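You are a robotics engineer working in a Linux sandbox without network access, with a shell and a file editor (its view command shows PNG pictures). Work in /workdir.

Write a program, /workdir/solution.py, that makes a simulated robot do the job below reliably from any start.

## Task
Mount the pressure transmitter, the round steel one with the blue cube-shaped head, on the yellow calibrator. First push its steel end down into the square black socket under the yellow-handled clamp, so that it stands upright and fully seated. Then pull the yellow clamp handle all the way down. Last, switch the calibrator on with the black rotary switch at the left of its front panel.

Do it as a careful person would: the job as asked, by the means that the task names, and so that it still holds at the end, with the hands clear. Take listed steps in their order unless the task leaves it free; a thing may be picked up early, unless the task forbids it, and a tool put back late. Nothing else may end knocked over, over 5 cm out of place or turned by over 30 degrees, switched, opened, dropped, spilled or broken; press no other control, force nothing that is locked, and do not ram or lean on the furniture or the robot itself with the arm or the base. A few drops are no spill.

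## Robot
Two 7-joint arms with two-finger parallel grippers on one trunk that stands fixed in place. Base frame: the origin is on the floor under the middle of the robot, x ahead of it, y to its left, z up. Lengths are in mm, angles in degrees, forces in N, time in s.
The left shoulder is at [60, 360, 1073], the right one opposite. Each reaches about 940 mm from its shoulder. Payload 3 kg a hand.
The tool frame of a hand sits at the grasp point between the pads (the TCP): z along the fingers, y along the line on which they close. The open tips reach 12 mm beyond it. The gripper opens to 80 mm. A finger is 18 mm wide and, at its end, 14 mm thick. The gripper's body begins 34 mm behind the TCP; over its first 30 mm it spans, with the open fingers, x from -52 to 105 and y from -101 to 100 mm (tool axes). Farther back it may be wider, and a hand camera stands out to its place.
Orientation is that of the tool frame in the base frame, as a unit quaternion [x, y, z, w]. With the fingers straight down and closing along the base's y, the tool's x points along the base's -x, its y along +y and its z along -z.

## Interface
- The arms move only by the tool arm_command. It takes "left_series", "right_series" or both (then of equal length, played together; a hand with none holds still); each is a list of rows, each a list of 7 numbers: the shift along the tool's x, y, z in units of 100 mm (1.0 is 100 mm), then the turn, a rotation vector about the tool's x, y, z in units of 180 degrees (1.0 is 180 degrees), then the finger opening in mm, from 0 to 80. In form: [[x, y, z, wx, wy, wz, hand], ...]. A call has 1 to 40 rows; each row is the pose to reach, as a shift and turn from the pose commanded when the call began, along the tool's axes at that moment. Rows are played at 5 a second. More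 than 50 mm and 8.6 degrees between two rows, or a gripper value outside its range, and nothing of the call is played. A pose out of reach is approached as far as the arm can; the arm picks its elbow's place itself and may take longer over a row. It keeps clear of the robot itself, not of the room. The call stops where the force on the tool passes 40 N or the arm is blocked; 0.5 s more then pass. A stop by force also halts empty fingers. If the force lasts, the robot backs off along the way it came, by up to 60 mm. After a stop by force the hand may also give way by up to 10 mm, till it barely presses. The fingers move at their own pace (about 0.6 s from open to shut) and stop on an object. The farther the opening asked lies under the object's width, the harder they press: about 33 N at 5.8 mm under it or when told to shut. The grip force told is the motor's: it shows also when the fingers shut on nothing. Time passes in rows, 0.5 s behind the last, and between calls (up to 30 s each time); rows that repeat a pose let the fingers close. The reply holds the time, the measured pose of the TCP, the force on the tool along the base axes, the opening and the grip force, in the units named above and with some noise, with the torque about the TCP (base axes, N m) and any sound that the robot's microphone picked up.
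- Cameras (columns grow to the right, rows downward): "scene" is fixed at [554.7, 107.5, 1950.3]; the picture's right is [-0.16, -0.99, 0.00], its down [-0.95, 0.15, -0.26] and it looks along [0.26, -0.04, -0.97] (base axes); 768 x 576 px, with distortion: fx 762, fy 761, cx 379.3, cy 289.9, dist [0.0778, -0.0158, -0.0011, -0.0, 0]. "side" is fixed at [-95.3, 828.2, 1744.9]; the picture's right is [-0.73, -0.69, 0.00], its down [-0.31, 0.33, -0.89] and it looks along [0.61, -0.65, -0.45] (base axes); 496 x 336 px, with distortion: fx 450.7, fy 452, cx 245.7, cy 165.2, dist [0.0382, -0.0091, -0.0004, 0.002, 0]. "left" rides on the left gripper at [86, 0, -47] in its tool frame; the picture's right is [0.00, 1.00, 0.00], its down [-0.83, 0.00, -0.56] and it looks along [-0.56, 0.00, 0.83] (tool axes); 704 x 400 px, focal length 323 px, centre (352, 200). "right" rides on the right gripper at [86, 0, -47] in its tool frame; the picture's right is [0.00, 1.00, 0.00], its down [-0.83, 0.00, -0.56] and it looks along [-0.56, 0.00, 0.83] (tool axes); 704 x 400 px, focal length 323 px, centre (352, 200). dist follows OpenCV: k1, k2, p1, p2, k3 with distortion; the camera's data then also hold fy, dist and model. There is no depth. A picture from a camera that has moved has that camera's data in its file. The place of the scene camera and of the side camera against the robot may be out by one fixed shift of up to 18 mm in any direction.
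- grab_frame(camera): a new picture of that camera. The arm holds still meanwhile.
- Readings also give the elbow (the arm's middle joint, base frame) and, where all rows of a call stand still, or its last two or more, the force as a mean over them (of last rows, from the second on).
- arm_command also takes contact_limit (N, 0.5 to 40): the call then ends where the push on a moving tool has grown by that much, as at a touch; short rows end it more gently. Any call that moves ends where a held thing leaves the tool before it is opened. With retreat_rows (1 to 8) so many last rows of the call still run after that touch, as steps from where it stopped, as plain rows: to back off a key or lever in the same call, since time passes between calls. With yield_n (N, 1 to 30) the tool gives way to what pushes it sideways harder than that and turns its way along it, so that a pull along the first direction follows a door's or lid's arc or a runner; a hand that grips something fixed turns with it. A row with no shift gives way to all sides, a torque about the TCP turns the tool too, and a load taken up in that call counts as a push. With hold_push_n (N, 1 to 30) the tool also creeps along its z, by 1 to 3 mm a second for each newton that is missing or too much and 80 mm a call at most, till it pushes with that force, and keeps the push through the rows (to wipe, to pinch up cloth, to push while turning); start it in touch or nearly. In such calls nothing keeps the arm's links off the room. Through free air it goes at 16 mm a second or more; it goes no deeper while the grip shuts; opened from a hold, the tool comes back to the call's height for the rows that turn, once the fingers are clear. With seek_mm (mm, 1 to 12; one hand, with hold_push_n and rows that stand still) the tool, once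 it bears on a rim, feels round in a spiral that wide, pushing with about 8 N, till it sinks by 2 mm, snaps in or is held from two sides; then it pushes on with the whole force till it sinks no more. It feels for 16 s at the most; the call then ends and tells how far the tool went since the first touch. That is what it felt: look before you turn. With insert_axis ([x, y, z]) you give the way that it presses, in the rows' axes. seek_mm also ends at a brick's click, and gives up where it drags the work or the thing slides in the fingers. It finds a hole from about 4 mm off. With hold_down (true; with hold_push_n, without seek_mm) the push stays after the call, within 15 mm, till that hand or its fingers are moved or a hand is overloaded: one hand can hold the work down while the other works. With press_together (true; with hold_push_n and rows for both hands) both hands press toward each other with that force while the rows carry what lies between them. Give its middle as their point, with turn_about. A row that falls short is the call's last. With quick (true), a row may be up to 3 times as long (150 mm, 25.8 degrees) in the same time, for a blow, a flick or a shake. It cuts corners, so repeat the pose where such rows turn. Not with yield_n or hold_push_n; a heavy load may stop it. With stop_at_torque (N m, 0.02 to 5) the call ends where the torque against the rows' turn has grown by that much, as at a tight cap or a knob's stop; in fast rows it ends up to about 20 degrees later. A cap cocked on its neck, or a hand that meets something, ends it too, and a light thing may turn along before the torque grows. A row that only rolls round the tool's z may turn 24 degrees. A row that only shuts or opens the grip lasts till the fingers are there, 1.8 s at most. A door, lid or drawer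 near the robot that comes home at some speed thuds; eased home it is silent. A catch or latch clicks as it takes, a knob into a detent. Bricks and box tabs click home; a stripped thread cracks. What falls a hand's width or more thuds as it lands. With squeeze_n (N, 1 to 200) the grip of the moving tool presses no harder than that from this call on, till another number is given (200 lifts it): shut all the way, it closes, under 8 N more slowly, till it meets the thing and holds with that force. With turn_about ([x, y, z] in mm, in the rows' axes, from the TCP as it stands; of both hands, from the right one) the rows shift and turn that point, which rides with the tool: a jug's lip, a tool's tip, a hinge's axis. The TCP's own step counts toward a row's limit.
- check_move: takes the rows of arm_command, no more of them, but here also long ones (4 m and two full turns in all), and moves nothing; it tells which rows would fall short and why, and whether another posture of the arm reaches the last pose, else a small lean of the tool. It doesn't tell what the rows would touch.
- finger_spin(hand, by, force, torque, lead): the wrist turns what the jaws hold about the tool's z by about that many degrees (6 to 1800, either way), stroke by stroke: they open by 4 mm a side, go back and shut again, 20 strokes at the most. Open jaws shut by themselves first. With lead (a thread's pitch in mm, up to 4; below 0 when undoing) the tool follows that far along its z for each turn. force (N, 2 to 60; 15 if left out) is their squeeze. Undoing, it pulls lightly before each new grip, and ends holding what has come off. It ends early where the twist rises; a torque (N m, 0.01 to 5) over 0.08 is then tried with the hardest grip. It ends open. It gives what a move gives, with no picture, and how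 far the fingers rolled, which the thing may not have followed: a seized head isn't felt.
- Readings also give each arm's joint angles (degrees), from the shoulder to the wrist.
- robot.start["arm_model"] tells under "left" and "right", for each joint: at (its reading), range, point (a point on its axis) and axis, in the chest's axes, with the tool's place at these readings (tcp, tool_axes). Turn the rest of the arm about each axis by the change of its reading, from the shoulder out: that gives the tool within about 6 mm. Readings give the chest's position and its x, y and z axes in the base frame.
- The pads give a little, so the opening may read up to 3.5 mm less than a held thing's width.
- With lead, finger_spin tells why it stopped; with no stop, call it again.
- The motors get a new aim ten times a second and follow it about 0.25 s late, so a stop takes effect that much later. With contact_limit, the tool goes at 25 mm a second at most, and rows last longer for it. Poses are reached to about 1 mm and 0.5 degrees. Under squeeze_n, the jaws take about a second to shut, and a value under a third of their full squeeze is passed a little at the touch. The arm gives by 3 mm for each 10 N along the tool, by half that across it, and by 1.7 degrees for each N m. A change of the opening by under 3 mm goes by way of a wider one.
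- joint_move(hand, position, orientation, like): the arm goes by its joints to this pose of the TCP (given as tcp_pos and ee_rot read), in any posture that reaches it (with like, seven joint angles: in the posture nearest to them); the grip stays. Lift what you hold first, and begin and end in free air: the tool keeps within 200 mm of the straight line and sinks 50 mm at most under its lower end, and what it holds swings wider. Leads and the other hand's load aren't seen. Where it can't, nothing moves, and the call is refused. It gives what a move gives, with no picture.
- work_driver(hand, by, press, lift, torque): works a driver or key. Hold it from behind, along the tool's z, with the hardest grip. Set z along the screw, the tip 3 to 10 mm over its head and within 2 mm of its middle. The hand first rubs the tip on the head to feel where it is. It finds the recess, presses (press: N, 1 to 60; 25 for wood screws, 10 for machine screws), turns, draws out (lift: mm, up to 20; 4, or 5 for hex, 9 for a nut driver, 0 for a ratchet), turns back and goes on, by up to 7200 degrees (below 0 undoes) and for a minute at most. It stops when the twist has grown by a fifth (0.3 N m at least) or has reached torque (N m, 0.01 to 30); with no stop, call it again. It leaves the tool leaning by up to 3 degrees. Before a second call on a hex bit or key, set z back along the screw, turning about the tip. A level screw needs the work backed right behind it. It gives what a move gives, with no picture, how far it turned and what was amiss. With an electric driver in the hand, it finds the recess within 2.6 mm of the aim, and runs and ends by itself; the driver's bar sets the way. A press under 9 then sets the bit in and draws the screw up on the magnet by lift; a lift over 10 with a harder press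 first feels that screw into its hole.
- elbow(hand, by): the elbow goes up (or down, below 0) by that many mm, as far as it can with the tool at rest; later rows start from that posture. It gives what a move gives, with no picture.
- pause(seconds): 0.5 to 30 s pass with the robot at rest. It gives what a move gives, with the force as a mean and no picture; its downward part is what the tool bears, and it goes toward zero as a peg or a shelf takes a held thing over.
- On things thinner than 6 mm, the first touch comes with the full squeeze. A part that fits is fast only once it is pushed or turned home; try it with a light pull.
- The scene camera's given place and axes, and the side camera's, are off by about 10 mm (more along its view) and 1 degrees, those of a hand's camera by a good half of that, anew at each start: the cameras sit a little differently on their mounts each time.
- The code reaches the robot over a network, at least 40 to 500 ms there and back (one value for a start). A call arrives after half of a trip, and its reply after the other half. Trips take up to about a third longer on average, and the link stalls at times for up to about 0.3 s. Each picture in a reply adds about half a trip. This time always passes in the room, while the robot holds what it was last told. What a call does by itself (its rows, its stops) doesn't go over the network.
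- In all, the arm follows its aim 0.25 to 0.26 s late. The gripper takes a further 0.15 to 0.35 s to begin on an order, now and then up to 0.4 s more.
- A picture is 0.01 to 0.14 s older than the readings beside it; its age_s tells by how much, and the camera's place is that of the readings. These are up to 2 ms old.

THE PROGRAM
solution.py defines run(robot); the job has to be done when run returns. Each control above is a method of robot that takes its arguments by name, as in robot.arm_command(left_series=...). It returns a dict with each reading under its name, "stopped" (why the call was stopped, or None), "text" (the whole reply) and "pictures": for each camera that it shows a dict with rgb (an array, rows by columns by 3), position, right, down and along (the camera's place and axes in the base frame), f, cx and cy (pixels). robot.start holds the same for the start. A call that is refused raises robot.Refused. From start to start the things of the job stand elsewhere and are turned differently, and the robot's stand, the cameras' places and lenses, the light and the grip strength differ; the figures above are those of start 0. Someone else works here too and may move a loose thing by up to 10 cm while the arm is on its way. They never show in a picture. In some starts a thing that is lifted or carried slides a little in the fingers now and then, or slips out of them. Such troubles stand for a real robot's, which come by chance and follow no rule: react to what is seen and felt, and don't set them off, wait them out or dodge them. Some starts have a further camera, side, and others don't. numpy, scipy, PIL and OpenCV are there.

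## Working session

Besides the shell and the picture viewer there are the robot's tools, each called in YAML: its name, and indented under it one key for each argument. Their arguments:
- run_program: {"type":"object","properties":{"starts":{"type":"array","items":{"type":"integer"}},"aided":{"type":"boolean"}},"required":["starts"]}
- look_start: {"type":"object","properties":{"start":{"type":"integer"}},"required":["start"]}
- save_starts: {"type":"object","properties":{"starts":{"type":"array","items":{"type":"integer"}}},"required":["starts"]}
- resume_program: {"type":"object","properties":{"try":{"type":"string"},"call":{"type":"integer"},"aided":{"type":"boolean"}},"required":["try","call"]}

Start 0 reads:
time: 0.0
left_tcp_pos: [407.5, 263.2, 1385.1]
left_ee_rot: [0.0, 1.0, 0.0, 0.0]
left_ft_force: [0.3, 0.8, 0.0]
left_ft_torque: [-0.02, 0.01, 0.01]
left_gripper_width: 79.8
left_finger_force: 0.1
left_joint angles: [5.8, -26.5, 6.2, 97.8, 2.9, 108.5, 12.2]
left_elbow: [-8.8, 357.8, 1393.2]
right_tcp_pos: [403.2, -76.7, 1394.6]
right_ee_rot: [0.001, 1.0, 0.002, 0.0]
right_ft_force: [-1.0, 0.3, 0.0]
right_ft_torque: [0.0, 0.03, 0.03]
right_gripper_width: 79.7
right_finger_force: 0.2
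right_joint angles: [30.6, -11.2, 7.3, 82.2, 1.6, 108.8, 38.3]
right_elbow: [70.2, -340.7, 1400.7]
chest position: [0.0, -0.0, 1072.9]
chest axes: [[1.0, -0.0002, 0.0], [0.0002, 1.0, 0.0], [0.0, 0.0, 1.0]]
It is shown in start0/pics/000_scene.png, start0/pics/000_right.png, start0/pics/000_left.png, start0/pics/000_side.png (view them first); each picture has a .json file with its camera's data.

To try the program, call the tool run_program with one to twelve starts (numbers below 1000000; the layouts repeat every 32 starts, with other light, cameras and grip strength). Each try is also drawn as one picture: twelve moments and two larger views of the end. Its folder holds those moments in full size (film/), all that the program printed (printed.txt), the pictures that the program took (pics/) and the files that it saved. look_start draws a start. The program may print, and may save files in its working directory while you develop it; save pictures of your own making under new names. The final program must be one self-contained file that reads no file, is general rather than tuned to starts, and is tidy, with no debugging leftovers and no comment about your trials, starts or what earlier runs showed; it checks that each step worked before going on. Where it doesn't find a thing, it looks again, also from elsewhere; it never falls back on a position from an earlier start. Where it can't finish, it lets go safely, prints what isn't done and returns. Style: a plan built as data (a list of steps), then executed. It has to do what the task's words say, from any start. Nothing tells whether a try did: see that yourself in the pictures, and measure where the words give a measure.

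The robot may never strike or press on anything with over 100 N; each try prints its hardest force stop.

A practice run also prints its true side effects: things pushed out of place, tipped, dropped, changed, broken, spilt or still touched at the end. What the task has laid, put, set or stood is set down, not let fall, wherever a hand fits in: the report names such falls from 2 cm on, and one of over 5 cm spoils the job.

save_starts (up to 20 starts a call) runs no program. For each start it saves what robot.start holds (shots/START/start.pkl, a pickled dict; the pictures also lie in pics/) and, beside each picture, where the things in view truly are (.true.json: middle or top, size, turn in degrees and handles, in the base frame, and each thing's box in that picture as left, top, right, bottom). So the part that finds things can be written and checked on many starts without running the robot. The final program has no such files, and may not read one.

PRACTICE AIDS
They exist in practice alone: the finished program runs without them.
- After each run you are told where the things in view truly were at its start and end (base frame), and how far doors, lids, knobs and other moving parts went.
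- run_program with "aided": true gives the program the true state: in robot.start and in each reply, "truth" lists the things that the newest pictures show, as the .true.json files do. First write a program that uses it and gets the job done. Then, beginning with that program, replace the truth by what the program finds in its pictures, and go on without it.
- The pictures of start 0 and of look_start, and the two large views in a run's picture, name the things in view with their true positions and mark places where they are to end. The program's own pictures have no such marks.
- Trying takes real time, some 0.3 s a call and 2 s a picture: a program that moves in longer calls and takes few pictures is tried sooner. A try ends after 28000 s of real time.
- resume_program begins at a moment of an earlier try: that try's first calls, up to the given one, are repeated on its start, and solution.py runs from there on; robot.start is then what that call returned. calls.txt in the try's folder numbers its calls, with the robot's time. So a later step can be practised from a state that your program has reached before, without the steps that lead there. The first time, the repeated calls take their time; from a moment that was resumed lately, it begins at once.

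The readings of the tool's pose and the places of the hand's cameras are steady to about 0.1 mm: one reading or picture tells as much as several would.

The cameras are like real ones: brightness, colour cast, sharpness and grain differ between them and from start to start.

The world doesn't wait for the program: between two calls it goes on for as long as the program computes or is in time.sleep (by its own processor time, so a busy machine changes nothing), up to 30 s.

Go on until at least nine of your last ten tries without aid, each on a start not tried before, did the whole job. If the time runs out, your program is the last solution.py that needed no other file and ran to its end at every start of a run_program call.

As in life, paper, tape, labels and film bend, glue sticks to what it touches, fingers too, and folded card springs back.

```bash
cd /workdir && ls -laR . | head -50 && cat start0/pics/*.json; nproc; free -g; python3 -c "import cv2, scipy, numpy; print(cv2.__version__, scipy.__version__, numpy.__version__)"
```

```text
.:
total 16
drwxr-xr-x  4 agent agent 4096 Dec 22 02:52 .
drwxr-xr-x 22 root  root  4096 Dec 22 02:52 ..
drwxr-xr-x  2 agent agent 4096 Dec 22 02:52 pics
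drwxr-xr-x  3 agent agent 4096 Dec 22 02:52 start0

./pics:
total 8
drwxr-xr-x 2 agent agent 4096 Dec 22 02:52 .
drwxr-xr-x 4 agent agent 4096 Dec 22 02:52 ..

./start0:
total 12
drwxr-xr-x 3 agent agent 4096 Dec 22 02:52 .
drwxr-xr-x 4 agent agent 4096 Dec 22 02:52 ..
drwxr-xr-x 2 agent agent 4096 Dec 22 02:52 pics

./start0/pics:
total 1568
drwxr-xr-x 2 agent agent   4096 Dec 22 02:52 .
drwxr-xr-x 3 agent agent   4096 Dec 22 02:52 ..
-rw-r--r-- 1 agent agent    195 Jan  1  1970 000_left.json
-rw-r--r-- 1 agent agent 373595 Jan  1  1970 000_left.png
-rw-r--r-- 1 agent agent    192 Jan  1  1970 000_right.json
-rw-r--r-- 1 agent agent 396855 Jan  1  1970 000_right.png
-rw-r--r-- 1 agent agent    274 Jan  1  1970 000_scene.json
-rw-r--r-- 1 agent agent 577718 Jan  1  1970 000_scene.png
-rw-r--r-- 1 agent agent    274 Jan  1  1970 000_side.json
-rw-r--r-- 1 agent agent 224194 Jan  1  1970 000_side.png
{"position": [321.5, 263.1, 1433.3], "right": [0.0008, 1.0, -0.0006], "down": [0.8273, -0.0004, 0.5617], "along": [0.5617, -0.0009, -0.8273], "f": 322.8, "cx": 352.0, "cy": 200.0, "age_s": 0.019}{"position": [317.6, -76.2, 1441.2], "right": [0.001, 1.0, 0.0024], "down": [0.8274, -0.0022, 0.5617], "along": [0.5617, 0.0014, -0.8274], "f": 322.8, "cx": 352.0, "cy": 200.0, "age_s": 0.025}{"position": [554.7, 107.5, 1950.3], "right": [-0.1604, -0.9871, 0.0], "down": [-0.9534, 0.1549, -0.2589], "along": [0.2555, -0.0415, -0.9659], "f": 762.0, "cx": 379.3, "cy": 289.9, "fy": 761.0, "dist": [0.0778, -0.0158, -0.0011, -0.0, 0], "model": "radial", "age_s": 0.091}{"position": [-95.3, 828.2, 1744.9], "right": [-0.7266, -0.687, 0.0], "down": [-0.3076, 0.3254, -0.8942], "along": [0.6143, -0.6497, -0.4478], "f": 450.7, "cx": 245.7, "cy": 165.2, "fy": 452.0, "dist": [0.0382, -0.0091, -0.0004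, 0.002, 0], "model": "radial", "age_s": 0.107}2
               total        used        free      shared  buff/cache   available
Mem:               3           0           3           0           0           3
Swap:              0           0           0
4.12.0 1.16.1 2.3.5
```

View /workdir/start0/pics/000_scene.png

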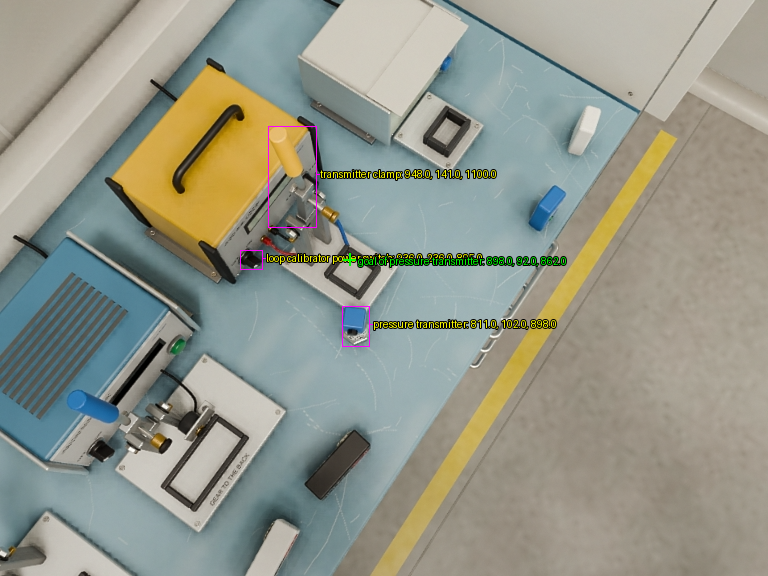

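View /workdir/start0/pics/000_right.png

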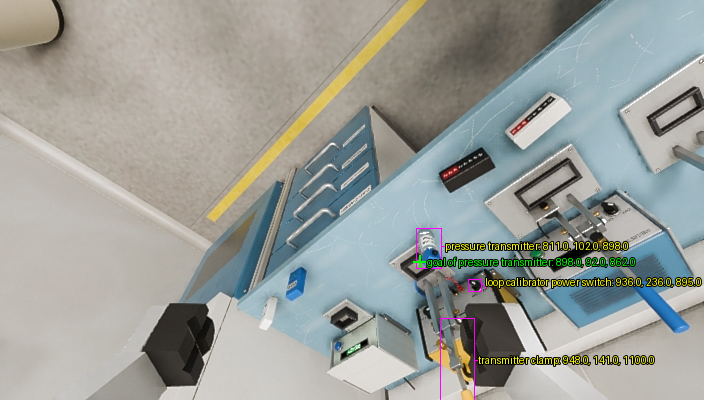

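View /workdir/start0/pics/000_left.png

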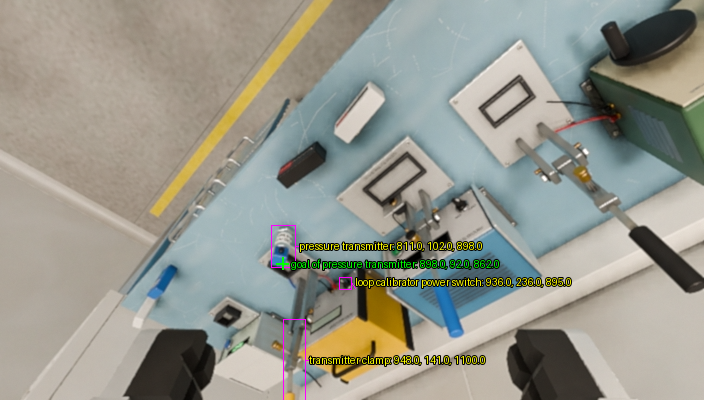

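View /workdir/start0/pics/000_side.png

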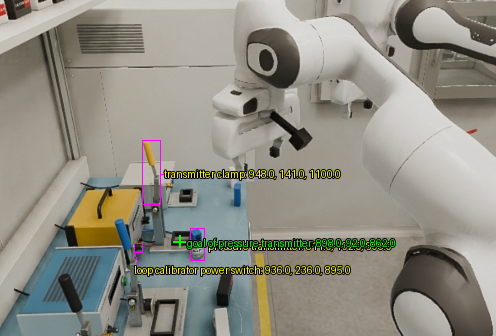

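save_starts:
  starts: [0,1,2,3,4,5,6,7,8,9,10,11,12,13,14,15,16,17,18,19]

```text
shots/0: start.pkl, pics/000_scene.true.json, pics/000_right.true.json, pics/000_left.true.json, pics/000_side.true.json
shots/1: start.pkl, pics/000_scene.true.json, pics/000_right.true.json, pics/000_left.true.json, pics/000_side.true.json
shots/2: start.pkl, pics/000_scene.true.json, pics/000_right.true.json, pics/000_left.true.json, pics/000_side.true.json
shots/3: start.pkl, pics/000_scene.true.json, pics/000_right.true.json, pics/000_left.true.json, pics/000_side.true.json
shots/4: start.pkl, pics/000_scene.true.json, pics/000_right.true.json, pics/000_left.true.json, pics/000_side.true.json
shots/5: start.pkl, pics/000_scene.true.json, pics/000_right.true.json, pics/000_left.true.json, pics/000_side.true.json
shots/6: start.pkl, pics/000_scene.true.json, pics/000_right.true.json, pics/000_left.true.json, pics/000_side.true.json
shots/7: start.pkl, pics/000_scene.true.json, pics/000_right.true.json, pics/000_left.true.json, pics/000_side.true.json
shots/8: start.pkl, pics/000_scene.true.json, pics/000_right.true.json, pics/000_left.true.json, pics/000_side.true.json
shots/9: start.pkl, pics/000_scene.true.json, pics/000_right.true.json, pics/000_left.true.json, pics/000_side.true.json
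shots/10: start.pkl, pics/000_scene.true.json, pics/000_right.true.json, pics/000_left.true.json, pics/000_side.true.json
shots/11: start.pkl, pics/000_scene.true.json, pics/000_right.true.json, pics/000_left.true.json, pics/000_side.true.json
shots/12: start.pkl, pics/000_scene.true.json, pics/000_right.true.json, pics/000_left.true.json, pics/000_side.true.json
shots/13: start.pkl, pics/000_scene.true.json, pics/000_right.true.json, pics/000_left.true.json, pics/000_side.true.json
shots/14: start.pkl, pics/000_scene.true.json, pics/000_right.true.json, pics/000_left.true.json, pics/000_side.true.json
shots/15: start.pkl, pics/000_scene.true.json, pics/000_right.true.json, pics/000_left.true.json, pics/000_side.true.json
shots/16: start.pkl, pics/000_scene.true.json, pics/000_right.true.json, pics/000_left.true.json, pics/000_side.true.json
shots/17: start.pkl, pics/000_scene.true.json, pics/000_right.true.json, pics/000_left.true.json, pics/000_side.true.json
shots/18: start.pkl, pics/000_scene.true.json, pics/000_right.true.json, pics/000_left.true.json, pics/000_side.true.json
shots/19: start.pkl, pics/000_scene.true.json, pics/000_right.true.json, pics/000_left.true.json, pics/000_side.true.json
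```

```bash
cd /workdir && ls shots/0 shots/0/pics shots/1/pics; cat shots/0/pics/000_scene.true.json; echo; python3 -c "
import pickle
s=pickle.load(open('shots/0/start.pkl','rb'))
for k,v in s.items():
    if k=='pictures':
        for c,p in v.items(): print(c,{a:(b if a!='rgb' else b.shape) for a,b in p.items()})
    else: print(k,':',v)
"
```

```text
shots/0:
pics
start.pkl

shots/0/pics:
000_left.json
000_left.png
000_left.true.json
000_right.json
000_right.png
000_right.true.json
000_scene.json
000_scene.png
000_scene.true.json
000_side.json
000_side.png
000_side.true.json

shots/1/pics:
000_left.json
000_left.png
000_left.true.json
000_right.json
000_right.png
000_right.true.json
000_scene.json
000_scene.png
000_scene.true.json
000_side.json
000_side.png
000_side.true.json
{"time_s": 0.0, "things": [{"name": "pressure transmitter", "centre": [811.0, 102.0, 898.0], "size": [40.0, 40.0, 96.0], "yaw": -108.0, "tilt": 0, "foot_top_z": [850.0, 946.0], "box": [342, 306, 369, 346]}, {"name": "transmitter port", "top": [898.0, 92.0, 862.0], "size": [41.0, 49.0], "yaw": -45.0}, {"name": "transmitter clamp", "centre": [948.0, 141.0, 1100.0], "handles": [[952.0, 145.0, 1184.0]], "moves": "turns", "axis": [-0.71, 0.71, 0.0], "pivot": [948.0, 141.0, 1003.0], "now": 85.0, "shut_open": [0.0, 85.0], "box": [268, 126, 316, 227]}, {"name": "loop calibrator power switch", "centre": [936.0, 236.0, 895.0], "handles": [[932.0, 232.0, 895.0]], "moves": "turns", "axis": [0.71, 0.71, 0.0], "pivot": [944.0, 244.0, 895.0], "now": -0.0, "shut_open": [0.0, 70.0], "box": [240, 250, 262, 269]}]}
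stopped : None
text : time: 0.0
left_tcp_pos: [407.5, 263.2, 1385.1]
left_ee_rot: [0.0, 1.0, 0.0, 0.0]
left_ft_force: [0.3, 0.8, 0.0]
left_ft_torque: [-0.02, 0.01, 0.01]
left_gripper_width: 79.8
left_finger_force: 0.1
left_joint angles: [5.8, -26.5, 6.2, 97.8, 2.9, 108.5, 12.2]
left_elbow: [-8.8, 357.8, 1393.2]
right_tcp_pos: [403.2, -76.7, 1394.6]
right_ee_rot: [0.001, 1.0, 0.002, 0.0]
right_ft_force: [-1.0, 0.3, 0.0]
right_ft_torque: [0.0, 0.03, 0.03]
right_gripper_width: 79.7
right_finger_force: 0.2
right_joint angles: [30.6, -11.2, 7.3, 82.2, 1.6, 108.8, 38.3]
right_elbow: [70.2, -340.7, 1400.7]
chest position: [0.0, -0.0, 1072.9]
chest axes: [[1.0, -0.0002, 0.0], [0.0002, 1.0, 0.0], [0.0, 0.0, 1.0]]
time : 0.0
left_tcp_pos : [407.5, 263.2, 1385.1]
left_ee_rot : [0.0, 1.0, 0.0, 0.0]
left_ft_force : [0.3, 0.8, 0.0]
left_ft_torque : [-0.02, 0.01, 0.01]
left_gripper_width : 79.8
left_finger_force : 0.1
left_joint angles : [5.8, -26.5, 6.2, 97.8, 2.9, 108.5, 12.2]
left_elbow : [-8.8, 357.8, 1393.2]
right_tcp_pos : [403.2, -76.7, 1394.6]
right_ee_rot : [0.001, 1.0, 0.002, 0.0]
right_ft_force : [-1.0, 0.3, 0.0]
right_ft_torque : [0.0, 0.03, 0.03]
right_gripper_width : 79.7
right_finger_force : 0.2
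right_joint angles : [30.6, -11.2, 7.3, 82.2, 1.6, 108.8, 38.3]
right_elbow : [70.2, -340.7, 1400.7]
chest position : [0.0, -0.0, 1072.9]
chest axes : [[1.0, -0.0002, 0.0], [0.0002, 1.0, 0.0], [0.0, 0.0, 1.0]]
scene {'position': array([ 554.7,  107.5, 1950.3]), 'right': array([-0.1604, -0.9871,  0.    ]), 'down': array([-0.9534,  0.1549, -0.2589]), 'along': array([ 0.2555, -0.0415, -0.9659]), 'f': 762.0, 'cx': 379.3, 'cy': 289.9, 'fy': 761.0, 'dist': array([ 0.0778, -0.0158, -0.0011, -0.    ,  0.    ]), 'model': 'radial', 'age_s': 0.091, 'rgb': (576, 768, 3)}
right {'position': array([ 317.6,  -76.2, 1441.2]), 'right': array([0.001 , 1.    , 0.0024]), 'down': array([ 0.8274, -0.0022,  0.5617]), 'along': array([ 0.5617,  0.0014, -0.8274]), 'f': 322.8, 'cx': 352.0, 'cy': 200.0, 'age_s': 0.025, 'rgb': (400, 704, 3)}
left {'position': array([ 321.5,  263.1, 1433.3]), 'right': array([ 8.e-04,  1.e+00, -6.e-04]), 'down': array([ 8.273e-01, -4.000e-04,  5.617e-01]), 'along': array([ 0.5617, -0.0009, -0.8273]), 'f': 322.8, 'cx': 352.0, 'cy': 200.0, 'age_s': 0.019, 'rgb': (400, 704, 3)}
side {'position': array([ -95.3,  828.2, 1744.9]), 'right': array([-0.7266, -0.687 ,  0.    ]), 'down': array([-0.3076,  0.3254, -0.8942]), 'along': array([ 0.6143, -0.6497, -0.4478]), 'f': 450.7, 'cx': 245.7, 'cy': 165.2, 'fy': 452.0, 'dist': array([ 0.0382, -0.0091, -0.0004,  0.002 ,  0.    ]), 'model': 'radial', 'age_s': 0.107, 'rgb': (336, 496, 3)}
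arm_model : {'left': {'at': [5.75, -26.46, 6.23, 97.82, 2.93, 108.48, 12.24], 'range': [[-164.0, 164.0], [-99.0, 99.0], [-164.0, 164.0], [6.0, 174.0], [-164.0, 164.0], [-33.0, 179.0], [-209.0, 119.0]], 'point': [[60.0, 360.0, 0.0], [60.0, 360.0, 0.0], [-80.1, 374.1, 282.9], [-7.9, 357.9, 319.4], [321.5, 282.0, 519.3], [321.5, 282.0, 519.3], [407.5, 263.3, 412.3]], 'axis': [[0.0, 0.0, -1.0], [0.1002, 0.995, 0.0], [0.4433, -0.0447, -0.8952], [0.1963, 0.9794, 0.0483], [-0.9268, 0.2014, -0.317], [0.2124, 0.9772, -0.0001], [0.0, 0.0001, 1.0]], 'slides': [False, False, False, False, False, False, False], 'tcp': [407.5, 263.3, 312.3], 'tool_axes': [[-1.0, 0.0003, 0.0], [0.0003, 1.0, -0.0001], [0.0, -0.0001, -1.0]]}, 'right': {'at': [30.55, -11.19, 7.29, 82.15, 1.64, 108.84, 38.31], 'range': [[-164.0, 164.0], [-99.0, 99.0], [-164.0, 164.0], [6.0, 174.0], [-164.0, 164.0], [-33.0, 179.0], [-209.0, 119.0]], 'point': [[60.0, -360.0, 0.0], [60.0, -360.0, 0.0], [7.2, -391.2, 310.0], [71.0, -341.3, 325.9], [334.1, -131.6, 528.5], [334.1, -131.6, 528.5], [403.2, -76.9, 421.6]], 'axis': [[0.0, 0.0, 1.0], [-0.5083, 0.8612, 0.0], [-0.167, -0.0986, 0.981], [-0.6114, 0.7909, -0.0246], [0.7434, 0.5848, 0.3245], [-0.6189, 0.7855, 0.0024], [-0.0002, 0.0029, -1.0]], 'slides': [False, False, False, False, False, False, False], 'tcp': [403.2, -76.6, 321.6], 'tool_axes': [[-1.0, 0.0012, 0.0002], [0.0012, 1.0, 0.0029], [-0.0002, 0.0029, -1.0]]}}
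```

save_starts:
  starts: [20,21,22,23,24,25,26,27,28,29,30,31]

```text
shots/20: start.pkl, pics/000_scene.true.json, pics/000_right.true.json, pics/000_left.true.json, pics/000_side.true.json
shots/21: start.pkl, pics/000_scene.true.json, pics/000_right.true.json, pics/000_left.true.json, pics/000_side.true.json
shots/22: start.pkl, pics/000_scene.true.json, pics/000_right.true.json, pics/000_left.true.json, pics/000_side.true.json
shots/23: start.pkl, pics/000_scene.true.json, pics/000_right.true.json, pics/000_left.true.json, pics/000_side.true.json
shots/24: start.pkl, pics/000_scene.true.json, pics/000_right.true.json, pics/000_left.true.json, pics/000_side.true.json
shots/25: start.pkl, pics/000_scene.true.json, pics/000_right.true.json, pics/000_left.true.json, pics/000_side.true.json
shots/26: start.pkl, pics/000_scene.true.json, pics/000_right.true.json, pics/000_left.true.json, pics/000_side.true.json
shots/27: start.pkl, pics/000_scene.true.json, pics/000_right.true.json, pics/000_left.true.json, pics/000_side.true.json
shots/28: start.pkl, pics/000_scene.true.json, pics/000_right.true.json, pics/000_left.true.json, pics/000_side.true.json
shots/29: start.pkl, pics/000_scene.true.json, pics/000_right.true.json, pics/000_left.true.json, pics/000_side.true.json
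shots/30: start.pkl, pics/000_scene.true.json, pics/000_right.true.json, pics/000_left.true.json, pics/000_side.true.json
shots/31: start.pkl, pics/000_scene.true.json, pics/000_right.true.json, pics/000_left.true.json, pics/000_side.true.json
```

```bash
cd /workdir && cat > tab.py <<'E'
import pickle,json,glob,os,numpy as np
for i in range(32):
    if not os.path.exists(f'shots/{i}'): continue
    s=pickle.load(open(f'shots/{i}/start.pkl','rb'))
    T={}
    for f in glob.glob(f'shots/{i}/pics/*.true.json'):
        for t in json.load(open(f))['things']: T[t['name']]=t
    tr=T.get('pressure transmitter');po=T.get('transmitter port');cl=T.get('transmitter clamp');sw=T.get('loop calibrator power switch')
    print(i,list(s['pictures'])[3:],'TR',tr['centre'],tr['size'],tr['yaw'],tr['tilt'],'PORT',po['top'],po['size'],po['yaw'],'CL',cl['pivot'],cl['handles'][0],cl['axis'],cl['now'],'SW',sw['pivot'],sw['now'],sw['shut_open'], [k for k in T if k not in('pressure transmitter','transmitter port','transmitter clamp','loop calibrator power switch')])
for i in range(32):
    if not os.path.exists(f'shots/{i}'): continue
    s=pickle.load(open(f'shots/{i}/start.pkl','rb'))
    print(i,s['left_tcp_pos'],s['right_tcp_pos'],s['chest position'],s['pictures']['scene']['position'],s['pictures']['scene']['along'],s['pictures']['scene']['f'],s['pictures']['scene']['rgb'].shape,s['pictures']['left']['f'],s['pictures']['left']['rgb'].shape)
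E
python3 tab.py
```

```text
0 ['side'] TR [811.0, 102.0, 898.0] [40.0, 40.0, 96.0] -108.0 0 PORT [898.0, 92.0, 862.0] [41.0, 49.0] -45.0 CL [948.0, 141.0, 1003.0] [952.0, 145.0, 1184.0] [-0.71, 0.71, 0.0] 85.0 SW [944.0, 244.0, 895.0] -0.0 [0.0, 70.0] []
1 ['side'] TR [699.0, 48.0, 898.0] [40.0, 40.0, 96.0] -105.0 0 PORT [898.0, 92.0, 862.0] [41.0, 49.0] -45.0 CL [948.0, 141.0, 1003.0] [952.0, 145.0, 1184.0] [-0.71, 0.71, 0.0] 85.0 SW [944.0, 244.0, 895.0] -0.0 [0.0, 70.0] ['coil test contact head', 'coil test contact', 'register clamp', 'register clamp head']
2 ['side'] TR [674.0, 177.0, 898.0] [40.0, 40.0, 96.0] -147.0 0 PORT [757.0, 233.0, 862.0] [41.0, 49.0] -45.0 CL [806.0, 283.0, 1003.0] [810.0, 287.0, 1184.0] [-0.71, 0.71, 0.0] 85.0 SW [803.0, 385.0, 895.0] -0.0 [0.0, 70.0] ['register clamp', 'register clamp head', 'coil test contact', 'coil test contact head']
3 ['side'] TR [595.0, 109.0, 898.0] [40.0, 40.0, 96.0] -133.0 0 PORT [792.0, 198.0, 862.0] [41.0, 49.0] -45.0 CL [842.0, 247.0, 1003.0] [846.0, 251.0, 1184.0] [-0.71, 0.71, 0.0] 85.0 SW [838.0, 350.0, 895.0] -0.0 [0.0, 70.0] ['register clamp', 'register clamp head', 'coil test contact head', 'coil test contact', 'meter register']
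4 ['side'] TR [469.0, 233.0, 898.0] [40.0, 40.0, 96.0] 135.0 0 PORT [757.0, 233.0, 862.0] [41.0, 49.0] -45.0 CL [806.0, 283.0, 1003.0] [810.0, 287.0, 1184.0] [-0.71, 0.71, 0.0] 85.0 SW [803.0, 385.0, 895.0] -0.0 [0.0, 70.0] ['register clamp', 'register clamp head', 'transmitter clamp head', 'coil test contact head', 'coil test contact']
5 ['side'] TR [766.0, 8.0, 898.0] [40.0, 40.0, 96.0] -77.0 0 PORT [800.0, -70.0, 862.0] [41.0, 49.0] -90.0 CL [870.0, -70.0, 1003.0] [876.0, -70.0, 1184.0] [0.0, 1.0, 0.0] 85.0 SW [940.0, 5.0, 895.0] -0.0 [0.0, 70.0] []
6 ['side'] TR [865.0, -16.0, 898.0] [40.0, 40.0, 96.0] 43.0 0 PORT [898.0, 92.0, 862.0] [41.0, 49.0] -45.0 CL [948.0, 141.0, 1003.0] [952.0, 145.0, 1184.0] [-0.71, 0.71, 0.0] 85.0 SW [944.0, 244.0, 895.0] -0.0 [0.0, 70.0] []
7 ['side'] TR [838.0, 146.0, 898.0] [40.0, 40.0, 96.0] -117.0 0 PORT [792.0, 198.0, 862.0] [41.0, 49.0] -45.0 CL [842.0, 247.0, 1003.0] [846.0, 251.0, 1184.0] [-0.71, 0.71, 0.0] 85.0 SW [838.0, 350.0, 895.0] -0.0 [0.0, 70.0] ['register clamp', 'register clamp head']
8 ['side'] TR [652.0, -84.0, 898.0] [40.0, 40.0, 96.0] -93.0 0 PORT [700.0, -170.0, 862.0] [41.0, 49.0] -90.0 CL [770.0, -170.0, 1003.0] [776.0, -170.0, 1184.0] [0.0, 1.0, 0.0] 85.0 SW [840.0, -95.0, 895.0] -0.0 [0.0, 70.0] ['transmitter clamp head']
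9 ['side'] TR [645.0, 134.0, 898.0] [40.0, 40.0, 96.0] 10.0 0 PORT [792.0, 269.0, 862.0] [41.0, 49.0] -45.0 CL [841.0, 318.0, 1003.0] [846.0, 322.0, 1184.0] [-0.71, 0.71, 0.0] 85.0 SW [838.0, 421.0, 895.0] -0.0 [0.0, 70.0] ['register clamp', 'register clamp head', 'coil test contact head', 'coil test contact', 'transmitter clamp head']
10 ['side'] TR [611.0, 231.0, 898.0] [40.0, 40.0, 96.0] -119.0 0 PORT [757.0, 233.0, 862.0] [41.0, 49.0] -45.0 CL [806.0, 283.0, 1003.0] [810.0, 287.0, 1184.0] [-0.71, 0.71, 0.0] 85.0 SW [803.0, 385.0, 895.0] -0.0 [0.0, 70.0] ['register clamp', 'register clamp head', 'coil test contact', 'coil test contact head']
11 ['side'] TR [658.0, -250.0, 898.0] [40.0, 40.0, 96.0] -86.0 0 PORT [700.0, -170.0, 862.0] [41.0, 49.0] -90.0 CL [770.0, -170.0, 1003.0] [776.0, -170.0, 1184.0] [0.0, 1.0, 0.0] 85.0 SW [840.0, -95.0, 895.0] -0.0 [0.0, 70.0] ['transmitter clamp head']
12 ['side'] TR [743.0, -255.0, 898.0] [40.0, 40.0, 96.0] 27.0 0 PORT [700.0, -370.0, 862.0] [41.0, 49.0] -90.0 CL [770.0, -370.0, 1003.0] [776.0, -370.0, 1184.0] [0.0, 1.0, 0.0] 85.0 SW [840.0, -295.0, 895.0] -0.0 [0.0, 70.0] []
13 ['side'] TR [773.0, -324.0, 898.0] [40.0, 40.0, 96.0] 132.0 0 PORT [700.0, -170.0, 862.0] [41.0, 49.0] -90.0 CL [770.0, -170.0, 1003.0] [776.0, -170.0, 1184.0] [0.0, 1.0, 0.0] 85.0 SW [840.0, -95.0, 895.0] -0.0 [0.0, 70.0] []
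14 ['side'] TR [661.0, 387.0, 898.0] [40.0, 40.0, 96.0] -3.0 0 PORT [757.0, 233.0, 862.0] [41.0, 49.0] -45.0 CL [806.0, 283.0, 1003.0] [810.0, 287.0, 1184.0] [-0.71, 0.71, 0.0] 85.0 SW [803.0, 385.0, 895.0] -0.0 [0.0, 70.0] ['register clamp', 'register clamp head', 'transmitter clamp head', 'coil test contact', 'coil test contact head']
15 ['side'] TR [644.0, 205.0, 898.0] [40.0, 40.0, 96.0] 174.0 0 PORT [757.0, 233.0, 862.0] [41.0, 49.0] -45.0 CL [806.0, 283.0, 1003.0] [810.0, 287.0, 1184.0] [-0.71, 0.71, 0.0] 85.0 SW [803.0, 385.0, 895.0] -0.0 [0.0, 70.0] ['register clamp', 'register clamp head', 'coil test contact', 'coil test contact head', 'register drive spindle']
16 ['side'] TR [890.0, -23.0, 898.0] [40.0, 40.0, 96.0] 129.0 0 PORT [898.0, 92.0, 862.0] [41.0, 49.0] -45.0 CL [948.0, 141.0, 1003.0] [952.0, 145.0, 1184.0] [-0.71, 0.71, 0.0] 85.0 SW [944.0, 244.0, 895.0] -0.0 [0.0, 70.0] []
17 ['side'] TR [840.0, 49.0, 898.0] [40.0, 40.0, 96.0] -127.0 0 PORT [898.0, 92.0, 862.0] [41.0, 49.0] -45.0 CL [948.0, 141.0, 1003.0] [952.0, 145.0, 1184.0] [-0.71, 0.71, 0.0] 85.0 SW [944.0, 244.0, 895.0] -0.0 [0.0, 70.0] ['register clamp', 'register clamp head', 'coil test contact head', 'coil test contact']
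18 ['side'] TR [617.0, 90.0, 898.0] [40.0, 40.0, 96.0] -155.0 0 PORT [757.0, 233.0, 862.0] [41.0, 49.0] -45.0 CL [806.0, 283.0, 1003.0] [810.0, 287.0, 1184.0] [-0.71, 0.71, 0.0] 85.0 SW [803.0, 385.0, 895.0] -0.0 [0.0, 70.0] ['register clamp', 'register clamp head', 'meter register', 'coil test contact head', 'coil test contact']
19 ['side'] TR [741.0, 260.0, 898.0] [40.0, 40.0, 96.0] 69.0 0 PORT [686.0, 304.0, 862.0] [41.0, 49.0] -45.0 CL [735.0, 354.0, 1003.0] [739.0, 358.0, 1184.0] [-0.71, 0.71, 0.0] 85.0 SW [732.0, 456.0, 895.0] -0.0 [0.0, 70.0] ['register clamp', 'register clamp head', 'transmitter clamp head', 'coil test contact']
20 ['side'] TR [711.0, -268.0, 898.0] [40.0, 40.0, 96.0] -34.0 0 PORT [700.0, -420.0, 862.0] [41.0, 49.0] -90.0 CL [770.0, -420.0, 1003.0] [776.0, -420.0, 1184.0] [0.0, 1.0, 0.0] 85.0 SW [840.0, -345.0, 895.0] -0.0 [0.0, 70.0] []
21 ['side'] TR [629.0, 170.0, 898.0] [40.0, 40.0, 96.0] 161.0 0 PORT [792.0, 198.0, 862.0] [41.0, 49.0] -45.0 CL [842.0, 247.0, 1003.0] [846.0, 251.0, 1184.0] [-0.71, 0.71, 0.0] 85.0 SW [838.0, 350.0, 895.0] -0.0 [0.0, 70.0] ['register clamp head', 'register clamp', 'coil test contact head', 'meter register']
22 ['side'] TR [438.0, 455.0, 898.0] [40.0, 40.0, 96.0] 21.0 0 PORT [721.0, 269.0, 862.0] [41.0, 49.0] -45.0 CL [771.0, 318.0, 1003.0] [775.0, 322.0, 1184.0] [-0.71, 0.71, 0.0] 85.0 SW [767.0, 421.0, 895.0] -0.0 [0.0, 70.0] ['register clamp', 'register clamp head']
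23 ['side'] TR [523.0, 199.0, 898.0] [40.0, 40.0, 96.0] 162.0 0 PORT [757.0, 233.0, 862.0] [41.0, 49.0] -45.0 CL [806.0, 283.0, 1003.0] [810.0, 287.0, 1184.0] [-0.71, 0.71, 0.0] 85.0 SW [803.0, 385.0, 895.0] -0.0 [0.0, 70.0] ['register clamp', 'register clamp head']
24 ['side'] TR [656.0, -279.0, 898.0] [40.0, 40.0, 96.0] -6.0 0 PORT [700.0, -370.0, 862.0] [41.0, 49.0] -90.0 CL [770.0, -370.0, 1003.0] [776.0, -370.0, 1184.0] [0.0, 1.0, 0.0] 85.0 SW [840.0, -295.0, 895.0] -0.0 [0.0, 70.0] []
25 ['side'] TR [719.0, 25.0, 898.0] [40.0, 40.0, 96.0] -23.0 0 PORT [800.0, -70.0, 862.0] [41.0, 49.0] -90.0 CL [870.0, -70.0, 1003.0] [876.0, -70.0, 1184.0] [0.0, 1.0, 0.0] 85.0 SW [940.0, 5.0, 895.0] -0.0 [0.0, 70.0] []
26 ['side'] TR [596.0, 333.0, 898.0] [40.0, 40.0, 96.0] -34.0 0 PORT [757.0, 233.0, 862.0] [41.0, 49.0] -45.0 CL [806.0, 283.0, 1003.0] [810.0, 287.0, 1184.0] [-0.71, 0.71, 0.0] 85.0 SW [803.0, 385.0, 895.0] -0.0 [0.0, 70.0] ['register clamp', 'register clamp head', 'coil test contact', 'coil test contact head', 'transmitter clamp head', 'register drive spindle']
27 ['side'] TR [773.0, -392.0, 898.0] [40.0, 40.0, 96.0] -154.0 0 PORT [750.0, -220.0, 862.0] [41.0, 49.0] -90.0 CL [820.0, -220.0, 1003.0] [826.0, -220.0, 1184.0] [0.0, 1.0, 0.0] 85.0 SW [890.0, -145.0, 895.0] -0.0 [0.0, 70.0] []
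28 ['side'] TR [399.0, 571.0, 898.0] [40.0, 40.0, 96.0] -109.0 0 PORT [370.0, 700.0, 862.0] [41.0, 49.0] 0.0 CL [370.0, 770.0, 1003.0] [370.0, 776.0, 1184.0] [-1.0, 0.0, 0.0] 85.0 SW [295.0, 840.0, 895.0] -0.0 [0.0, 70.0] ['transmitter clamp head']
29 ['side'] TR [680.0, -238.0, 898.0] [40.0, 40.0, 96.0] 39.0 0 PORT [750.0, -120.0, 862.0] [41.0, 49.0] -90.0 CL [820.0, -120.0, 1003.0] [826.0, -120.0, 1184.0] [0.0, 1.0, 0.0] 85.0 SW [890.0, -45.0, 895.0] -0.0 [0.0, 70.0] ['transmitter clamp head']
30 ['side'] TR [712.0, 1.0, 898.0] [40.0, 40.0, 96.0] -135.0 0 PORT [757.0, 233.0, 862.0] [41.0, 49.0] -45.0 CL [806.0, 283.0, 1003.0] [810.0, 287.0, 1184.0] [-0.71, 0.71, 0.0] 85.0 SW [803.0, 385.0, 895.0] -0.0 [0.0, 70.0] ['register clamp', 'register clamp head', 'transmitter clamp head', 'meter register']
31 ['side'] TR [630.0, -368.0, 898.0] [40.0, 40.0, 96.0] 65.0 0 PORT [700.0, -170.0, 862.0] [41.0, 49.0] -90.0 CL [770.0, -170.0, 1003.0] [776.0, -170.0, 1184.0] [0.0, 1.0, 0.0] 85.0 SW [840.0, -95.0, 895.0] -0.0 [0.0, 70.0] ['register clamp head', 'register clamp']
0 [407.5, 263.2, 1385.1] [403.2, -76.7, 1394.6] [0.0, -0.0, 1072.9] [ 554.7  107.5 1950.3] [ 0.2555 -0.0415 -0.9659] 762.0 (576, 768, 3) 322.8 (400, 704, 3)
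1 [460.5, 324.0, 1326.5] [471.2, -116.2, 1347.4] [-0.0, -0.1, 1073.1] [ 801.7  126.7 1923.7] [-0.2117 -0.1233 -0.9695] 490.4 (576, 768, 3) 322.8 (400, 704, 3)
2 [463.7, 441.2, 1368.2] [336.0, -2.2, 1391.3] [-0.1, 0.1, 1072.9] [ 615.    37.  1913.2] [ 0.0032  0.1942 -0.981 ] 762.0 (576, 768, 3) 322.8 (400, 704, 3)
3 [471.8, 390.5, 1371.9] [403.8, -74.3, 1398.8] [-0.0, 0.0, 1073.1] [ 389.7  323.9 1932.8] [ 0.2963 -0.2512 -0.9215] 762.0 (576, 768, 3) 322.8 (400, 704, 3)
4 [468.5, 367.1, 1328.6] [335.5, 12.7, 1384.3] [-0.1, -0.1, 1072.9] [ 584.5  -14.1 1896.4] [-0.05    0.2479 -0.9675] 762.0 (576, 768, 3) 322.8 (400, 704, 3)
5 [486.8, 182.1, 1337.6] [430.8, -223.3, 1334.1] [-0.1, -0.1, 1073.0] [ 738.5  198.5 1893.2] [-0.1169 -0.3952 -0.9111] 758.5 (576, 768, 3) 322.8 (400, 704, 3)
6 [438.6, 207.6, 1405.8] [465.3, -137.4, 1382.0] [0.1, 0.0, 1073.2] [ 516.4  -33.7 1921.6] [ 0.3074  0.1222 -0.9437] 762.0 (576, 768, 3) 322.8 (400, 704, 3)
7 [413.6, 319.8, 1379.3] [477.5, -85.8, 1362.1] [-0.1, -0.1, 1072.9] [ 568.7  340.7 1906.3] [ 0.1114 -0.2393 -0.9645] 762.0 (576, 768, 3) 322.8 (400, 704, 3)
8 [333.5, 40.4, 1403.8] [432.9, -310.6, 1352.3] [-0.0, 0.1, 1073.1] [ 465.2  -18.3 1940. ] [ 0.1142 -0.1469 -0.9825] 762.0 (576, 768, 3) 322.8 (400, 704, 3)
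9 [517.7, 430.8, 1341.4] [406.8, -55.2, 1389.5] [0.0, 0.1, 1073.0] [ 478.8  139.3 1956.2] [ 0.1732  0.0713 -0.9823] 735.4 (576, 768, 3) 322.8 (400, 704, 3)
10 [478.2, 458.2, 1370.4] [410.4, 9.9, 1315.7] [0.0, -0.1, 1072.8] [ 376.4  241.3 1889.9] [ 0.3025 -0.0465 -0.952 ] 762.0 (576, 768, 3) 322.8 (400, 704, 3)
11 [405.1, 66.0, 1403.7] [435.4, -337.3, 1328.4] [-0.0, -0.1, 1073.0] [ 559.3  -81.8 1931.2] [-0.0037 -0.0798 -0.9968] 762.0 (576, 768, 3) 322.8 (400, 704, 3)
12 [335.3, -22.5, 1389.8] [411.1, -534.8, 1423.4] [-0.1, 0.0, 1073.0] [ 677.8  -81.6 1964.3] [-0.1729 -0.3785 -0.9093] 650.0 (576, 768, 3) 322.8 (400, 704, 3)
13 [397.2, 103.7, 1415.2] [371.2, -312.4, 1411.7] [0.0, 0.0, 1073.1] [ 438.4 -296.9 1929.4] [ 0.1917  0.1598 -0.9684] 762.0 (576, 768, 3) 322.8 (400, 704, 3)
14 [538.7, 434.5, 1348.6] [408.7, -39.1, 1378.3] [-0.0, -0.0, 1073.1] [ 467.3  -95.1 1862.7] [ 0.1589  0.3937 -0.9054] 762.0 (576, 768, 3) 322.8 (400, 704, 3)
15 [472.4, 494.1, 1322.5] [335.8, -10.2, 1420.7] [-0.1, -0.1, 1072.9] [ 355.3  280.1 1957.2] [ 0.3211 -0.1189 -0.9396] 762.0 (576, 768, 3) 322.8 (400, 704, 3)
16 [410.3, 258.7, 1377.4] [473.1, -107.7, 1322.7] [0.1, 0.0, 1073.0] [ 693.7   45.4 1922.8] [-0.0337  0.1598 -0.9866] 730.7 (576, 768, 3) 322.8 (400, 704, 3)
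17 [503.6, 263.2, 1385.6] [402.4, -81.1, 1382.5] [-0.1, -0.2, 1072.9] [ 681.7   41.6 1937. ] [ 0.0901  0.042  -0.995 ] 762.0 (576, 768, 3) 322.8 (400, 704, 3)
18 [440.8, 420.5, 1395.7] [482.8, -47.6, 1321.2] [-0.1, -0.0, 1073.0] [ 540.2  349.7 1911.3] [ 0.073  -0.1954 -0.978 ] 762.0 (576, 768, 3) 322.8 (400, 704, 3)
19 [404.0, 444.3, 1319.9] [410.3, -9.6, 1318.4] [0.1, 0.0, 1072.8] [ 352.9  217.  1882.9] [ 0.275   0.0497 -0.9602] 762.0 (576, 768, 3) 322.8 (400, 704, 3)
20 [335.3, -19.8, 1413.3] [347.9, -505.4, 1321.2] [0.2, 0.1, 1073.1] [ 630.5 -220.5 1994.8] [-0.1309  0.0089 -0.9914] 623.3 (576, 768, 3) 322.8 (400, 704, 3)
21 [424.2, 301.0, 1314.9] [505.0, -118.3, 1358.3] [0.1, -0.1, 1073.0] [ 262.2  221.3 1883.1] [ 0.4608 -0.0767 -0.8842] 739.0 (576, 768, 3) 322.8 (400, 704, 3)
22 [390.9, 395.8, 1386.1] [407.8, 45.1, 1342.3] [0.1, 0.1, 1073.2] [ 546.6  134.3 1883.7] [-0.0281  0.1906 -0.9813] 762.0 (576, 768, 3) 322.8 (400, 704, 3)
23 [389.7, 342.9, 1340.3] [410.4, 8.7, 1338.3] [0.2, 0.0, 1072.9] [ 471.6   60.3 1884.6] [ 0.1167  0.1771 -0.9772] 762.0 (576, 768, 3) 322.8 (400, 704, 3)
24 [406.3, -59.4, 1324.9] [377.3, -355.8, 1346.6] [0.0, -0.1, 1073.2] [ 601.3   -5.5 1848. ] [-0.0541 -0.4333 -0.8996] 762.0 (576, 768, 3) 322.8 (400, 704, 3)
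25 [463.5, 143.1, 1365.4] [452.1, -176.4, 1361.5] [-0.3, 0.1, 1073.0] [ 898.7  199.2 1849.2] [-0.3225 -0.3523 -0.8786] 587.7 (576, 768, 3) 322.8 (400, 704, 3)
26 [525.9, 444.8, 1323.3] [334.3, -33.9, 1396.8] [0.1, 0.0, 1073.1] [ 468.3  -63.4 1907.4] [ 0.1242  0.3377 -0.933 ] 762.0 (576, 768, 3) 322.8 (400, 704, 3)
27 [331.3, 55.7, 1423.0] [348.5, -337.7, 1413.7] [0.1, -0.1, 1073.0] [ 654.9   41.9 1987.3] [-0.096  -0.3625 -0.927 ] 762.0 (576, 768, 3) 322.8 (400, 704, 3)
28 [449.8, 507.2, 1314.2] [335.7, 4.1, 1393.0] [0.1, -0.1, 1073.1] [  17.8  612.2 1962.6] [ 0.3666 -0.2453 -0.8974] 613.5 (576, 768, 3) 322.8 (400, 704, 3)
29 [330.8, 58.0, 1408.3] [510.9, -264.8, 1378.7] [0.2, -0.1, 1073.2] [ 406.9   82.3 1925.9] [ 0.2553 -0.2481 -0.9345] 762.0 (576, 768, 3) 322.8 (400, 704, 3)
30 [509.6, 344.9, 1395.3] [410.2, -13.7, 1357.4] [-0.1, 0.1, 1073.1] [ 616.4  386.  1874.8] [ 0.0143 -0.2666 -0.9637] 762.0 (576, 768, 3) 322.8 (400, 704, 3)
31 [470.1, 119.2, 1357.2] [404.2, -268.3, 1420.5] [0.1, 0.0, 1072.9] [ 575.6  -50.2 1912.4] [-0.0357 -0.1837 -0.9823] 762.0 (576, 768, 3) 322.8 (400, 704, 3)
```

```bash
cd /workdir && mkdir -p work && cat > mont.py <<'E'
import pickle,numpy as np,cv2,sys
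def mont(ids,cam,out,cols=3,scale=0.8):
    ims=[]
    for i in ids:
        s=pickle.load(open(f'shots/{i}/start.pkl','rb'))
        im=s['pictures'][cam]['rgb'][:,:,::-1].copy()
        im=cv2.resize(im,None,fx=scale,fy=scale,interpolation=cv2.INTER_AREA)
        cv2.putText(im,str(i),(5,25),0,0.9,(0,0,255),2)
        ims.append(im)
    while len(ims)%cols: ims.append(ims[0]*0)
    cv2.imwrite(out,np.vstack([np.hstack(ims[r:r+cols]) for r in range(0,len(ims),cols)]))
mont(range(0,12),'scene','work/m0.png',4,0.65)
mont(range(12,24),'scene','work/m1.png',4,0.65)
mont(range(24,32),'scene','work/m2.png',4,0.65)
E
python3 mont.py; cat shots/4/pics/000_scene.true.json; echo; cat shots/8/pics/*.true.json
```

```text
{"time_s": 0.0, "things": [{"name": "pressure transmitter", "centre": [469.0, 233.0, 898.0], "size": [40.0, 40.0, 96.0], "yaw": 135.0, "tilt": 0, "foot_top_z": [850.0, 946.0], "box": [321, 263, 354, 309]}, {"name": "transmitter port", "top": [757.0, 233.0, 862.0], "size": [41.0, 49.0], "yaw": -45.0}, {"name": "transmitter clamp", "centre": [806.0, 283.0, 1100.0], "handles": [[810.0, 287.0, 1184.0]], "moves": "turns", "axis": [-0.71, 0.71, 0.0], "pivot": [806.0, 283.0, 1003.0], "now": 85.0, "shut_open": [0.0, 85.0], "box": [599, 201, 696, 290]}, {"name": "loop calibrator power switch", "centre": [795.0, 377.0, 895.0], "handles": [[791.0, 373.0, 895.0]], "moves": "turns", "axis": [0.71, 0.71, 0.0], "pivot": [803.0, 385.0, 895.0], "now": -0.0, "shut_open": [0.0, 70.0], "box": [578, 221, 600, 243]}, {"name": "register clamp", "centre": [573.0, 530.0, 1050.0], "handles": [[577.0, 534.0, 1134.0]], "moves": "turns", "axis": [-0.71, 0.71, 0.0], "pivot": [573.0, 530.0, 953.0], "now": 85.0, "shut_open": [0.0, 85.0], "box": [444, -2, 482, 97]}, {"name": "register clamp head",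 "centre": [547.0, 504.0, 1020.0], "moves": "slides", "axis": [0.7, 0.7, 0.09], "now": -0.0, "shut_open": [0.0, 9.0], "box": [419, 47, 469, 88]}, {"name": "transmitter clamp head", "centre": [782.0, 259.0, 1070.0], "moves": "slides", "axis": [0.7, 0.7, 0.09], "now": -0.0, "shut_open": [0.0, 9.0], "box": [585, 255, 643, 294]}, {"name": "coil test contact head", "centre": [406.0, 703.0, 1062.0], "moves": "slides", "axis": [0.7, 0.7, 0.09], "now": -0.0, "shut_open": [0.0, 9.0]}, {"name": "coil test contact", "centre": [430.0, 727.0, 1082.0], "handles": [[434.0, 731.0, 1176.0]], "moves": "turns", "axis": [-0.71, 0.71, 0.0], "pivot": [431.0, 728.0, 975.0], "now": 85.0, "shut_open": [0.0, 85.0]}]}
{"time_s": 0.0, "things": [{"name": "pressure transmitter", "centre": [652.0, -84.0, 898.0], "size": [40.0, 40.0, 96.0], "yaw": -93.0, "tilt": 0, "foot_top_z": [850.0, 946.0], "box": [285, 191, 307, 230]}, {"name": "transmitter port", "top": [700.0, -170.0, 862.0], "size": [41.0, 49.0], "yaw": -90.0}, {"name": "transmitter clamp", "centre": [770.0, -170.0, 1100.0], "handles": [[776.0, -170.0, 1184.0]], "moves": "turns", "axis": [0.0, 1.0, 0.0], "pivot": [770.0, -170.0, 1003.0], "now": 85.0, "shut_open": [0.0, 85.0], "box": [213, 281, 259, 400]}, {"name": "loop calibrator power switch", "centre": [829.0, -95.0, 895.0], "handles": [[823.0, -95.0, 895.0]], "moves": "turns", "axis": [1.0, 0.0, 0.0], "pivot": [840.0, -95.0, 895.0], "now": -0.0, "shut_open": [0.0, 70.0], "box": [294, 262, 304, 275]}, {"name": "transmitter clamp head", "centre": [736.0, -170.0, 1070.0], "moves": "slides", "axis": [1.0, 0.0, 0.09], "now": -0.0, "shut_open": [0.0, 9.0]}]}{"time_s": 0.0, "things": [{"name": "pressure transmitter", "centre": [652.0, -84.0, 898.0], "size": [40.0, 40.0, 96.0], "yaw": -93.0, "tilt":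 0, "foot_top_z": [850.0, 946.0], "box": [458, 165, 497, 210]}, {"name": "transmitter port", "top": [700.0, -170.0, 862.0], "size": [41.0, 49.0], "yaw": -90.0}, {"name": "transmitter clamp", "centre": [770.0, -170.0, 1100.0], "handles": [[776.0, -170.0, 1184.0]], "moves": "turns", "axis": [0.0, 1.0, 0.0], "pivot": [770.0, -170.0, 1003.0], "now": 85.0, "shut_open": [0.0, 85.0], "box": [425, 270, 474, 400]}, {"name": "loop calibrator power switch", "centre": [829.0, -95.0, 895.0], "handles": [[823.0, -95.0, 895.0]], "moves": "turns", "axis": [1.0, 0.0, 0.0], "pivot": [840.0, -95.0, 895.0], "now": -0.0, "shut_open": [0.0, 70.0], "box": [447, 250, 460, 266]}, {"name": "transmitter clamp head", "centre": [736.0, -170.0, 1070.0], "moves": "slides", "axis": [1.0, 0.0, 0.09], "now": -0.0, "shut_open": [0.0, 9.0], "box": [437, 282, 453, 319]}]}{"time_s": 0.0, "things": [{"name": "pressure transmitter", "centre": [652.0, -84.0, 898.0], "size": [40.0, 40.0, 96.0], "yaw": -93.0, "tilt": 0, "foot_top_z": [850.0, 946.0], "box": [279, 304, 314, 342]}, {"name": "transmitter port", "top": [700.0, -170.0, 862.0], "size": [41.0, 49.0], "yaw": -90.0}, {"name": "transmitter clamp", "centre": [770.0, -170.0, 1100.0], "handles": [[776.0, -170.0, 1184.0]], "moves": "turns", "axis": [0.0, 1.0, 0.0], "pivot": [770.0, -170.0, 1003.0], "now": 85.0, "shut_open": [0.0, 85.0], "box": [209, 127, 269, 218]}, {"name": "loop calibrator power switch", "centre": [829.0, -95.0, 895.0], "handles": [[823.0, -95.0, 895.0]], "moves": "turns", "axis": [1.0, 0.0, 0.0], "pivot": [840.0, -95.0, 895.0], "now": -0.0, "shut_open": [0.0, 70.0], "box": [196, 233, 218, 253]}, {"name": "transmitter clamp head", "centre": [736.0, -170.0, 1070.0], "moves": "slides", "axis": [1.0, 0.0, 0.09], "now": -0.0, "shut_open": [0.0, 9.0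], "box": [239, 179, 290, 221]}]}{"time_s": 0.0, "things": [{"name": "pressure transmitter", "centre": [652.0, -84.0, 898.0], "size": [40.0, 40.0, 96.0], "yaw": -93.0, "tilt": 0, "foot_top_z": [850.0, 946.0], "box": [205, 233, 219, 261]}, {"name": "transmitter port", "top": [700.0, -170.0, 862.0], "size": [41.0, 49.0], "yaw": -90.0}, {"name": "transmitter clamp", "centre": [770.0, -170.0, 1100.0], "handles": [[776.0, -170.0, 1184.0]], "moves": "turns", "axis": [0.0, 1.0, 0.0], "pivot": [770.0, -170.0, 1003.0], "now": 85.0, "shut_open": [0.0, 85.0], "box": [155, 140, 177, 199]}, {"name": "loop calibrator power switch", "centre": [829.0, -95.0, 895.0], "handles": [[823.0, -95.0, 895.0]], "moves": "turns", "axis": [1.0, 0.0, 0.0], "pivot": [840.0, -95.0, 895.0], "now": -0.0, "shut_open": [0.0, 70.0], "box": [148, 235, 158, 243]}, {"name": "transmitter clamp head", "centre": [736.0, -170.0, 1070.0], "moves": "slides", "axis": [1.0, 0.0, 0.09], "now": -0.0, "shut_open": [0.0, 9.0], "box": [164, 178, 190, 187]}]}
```

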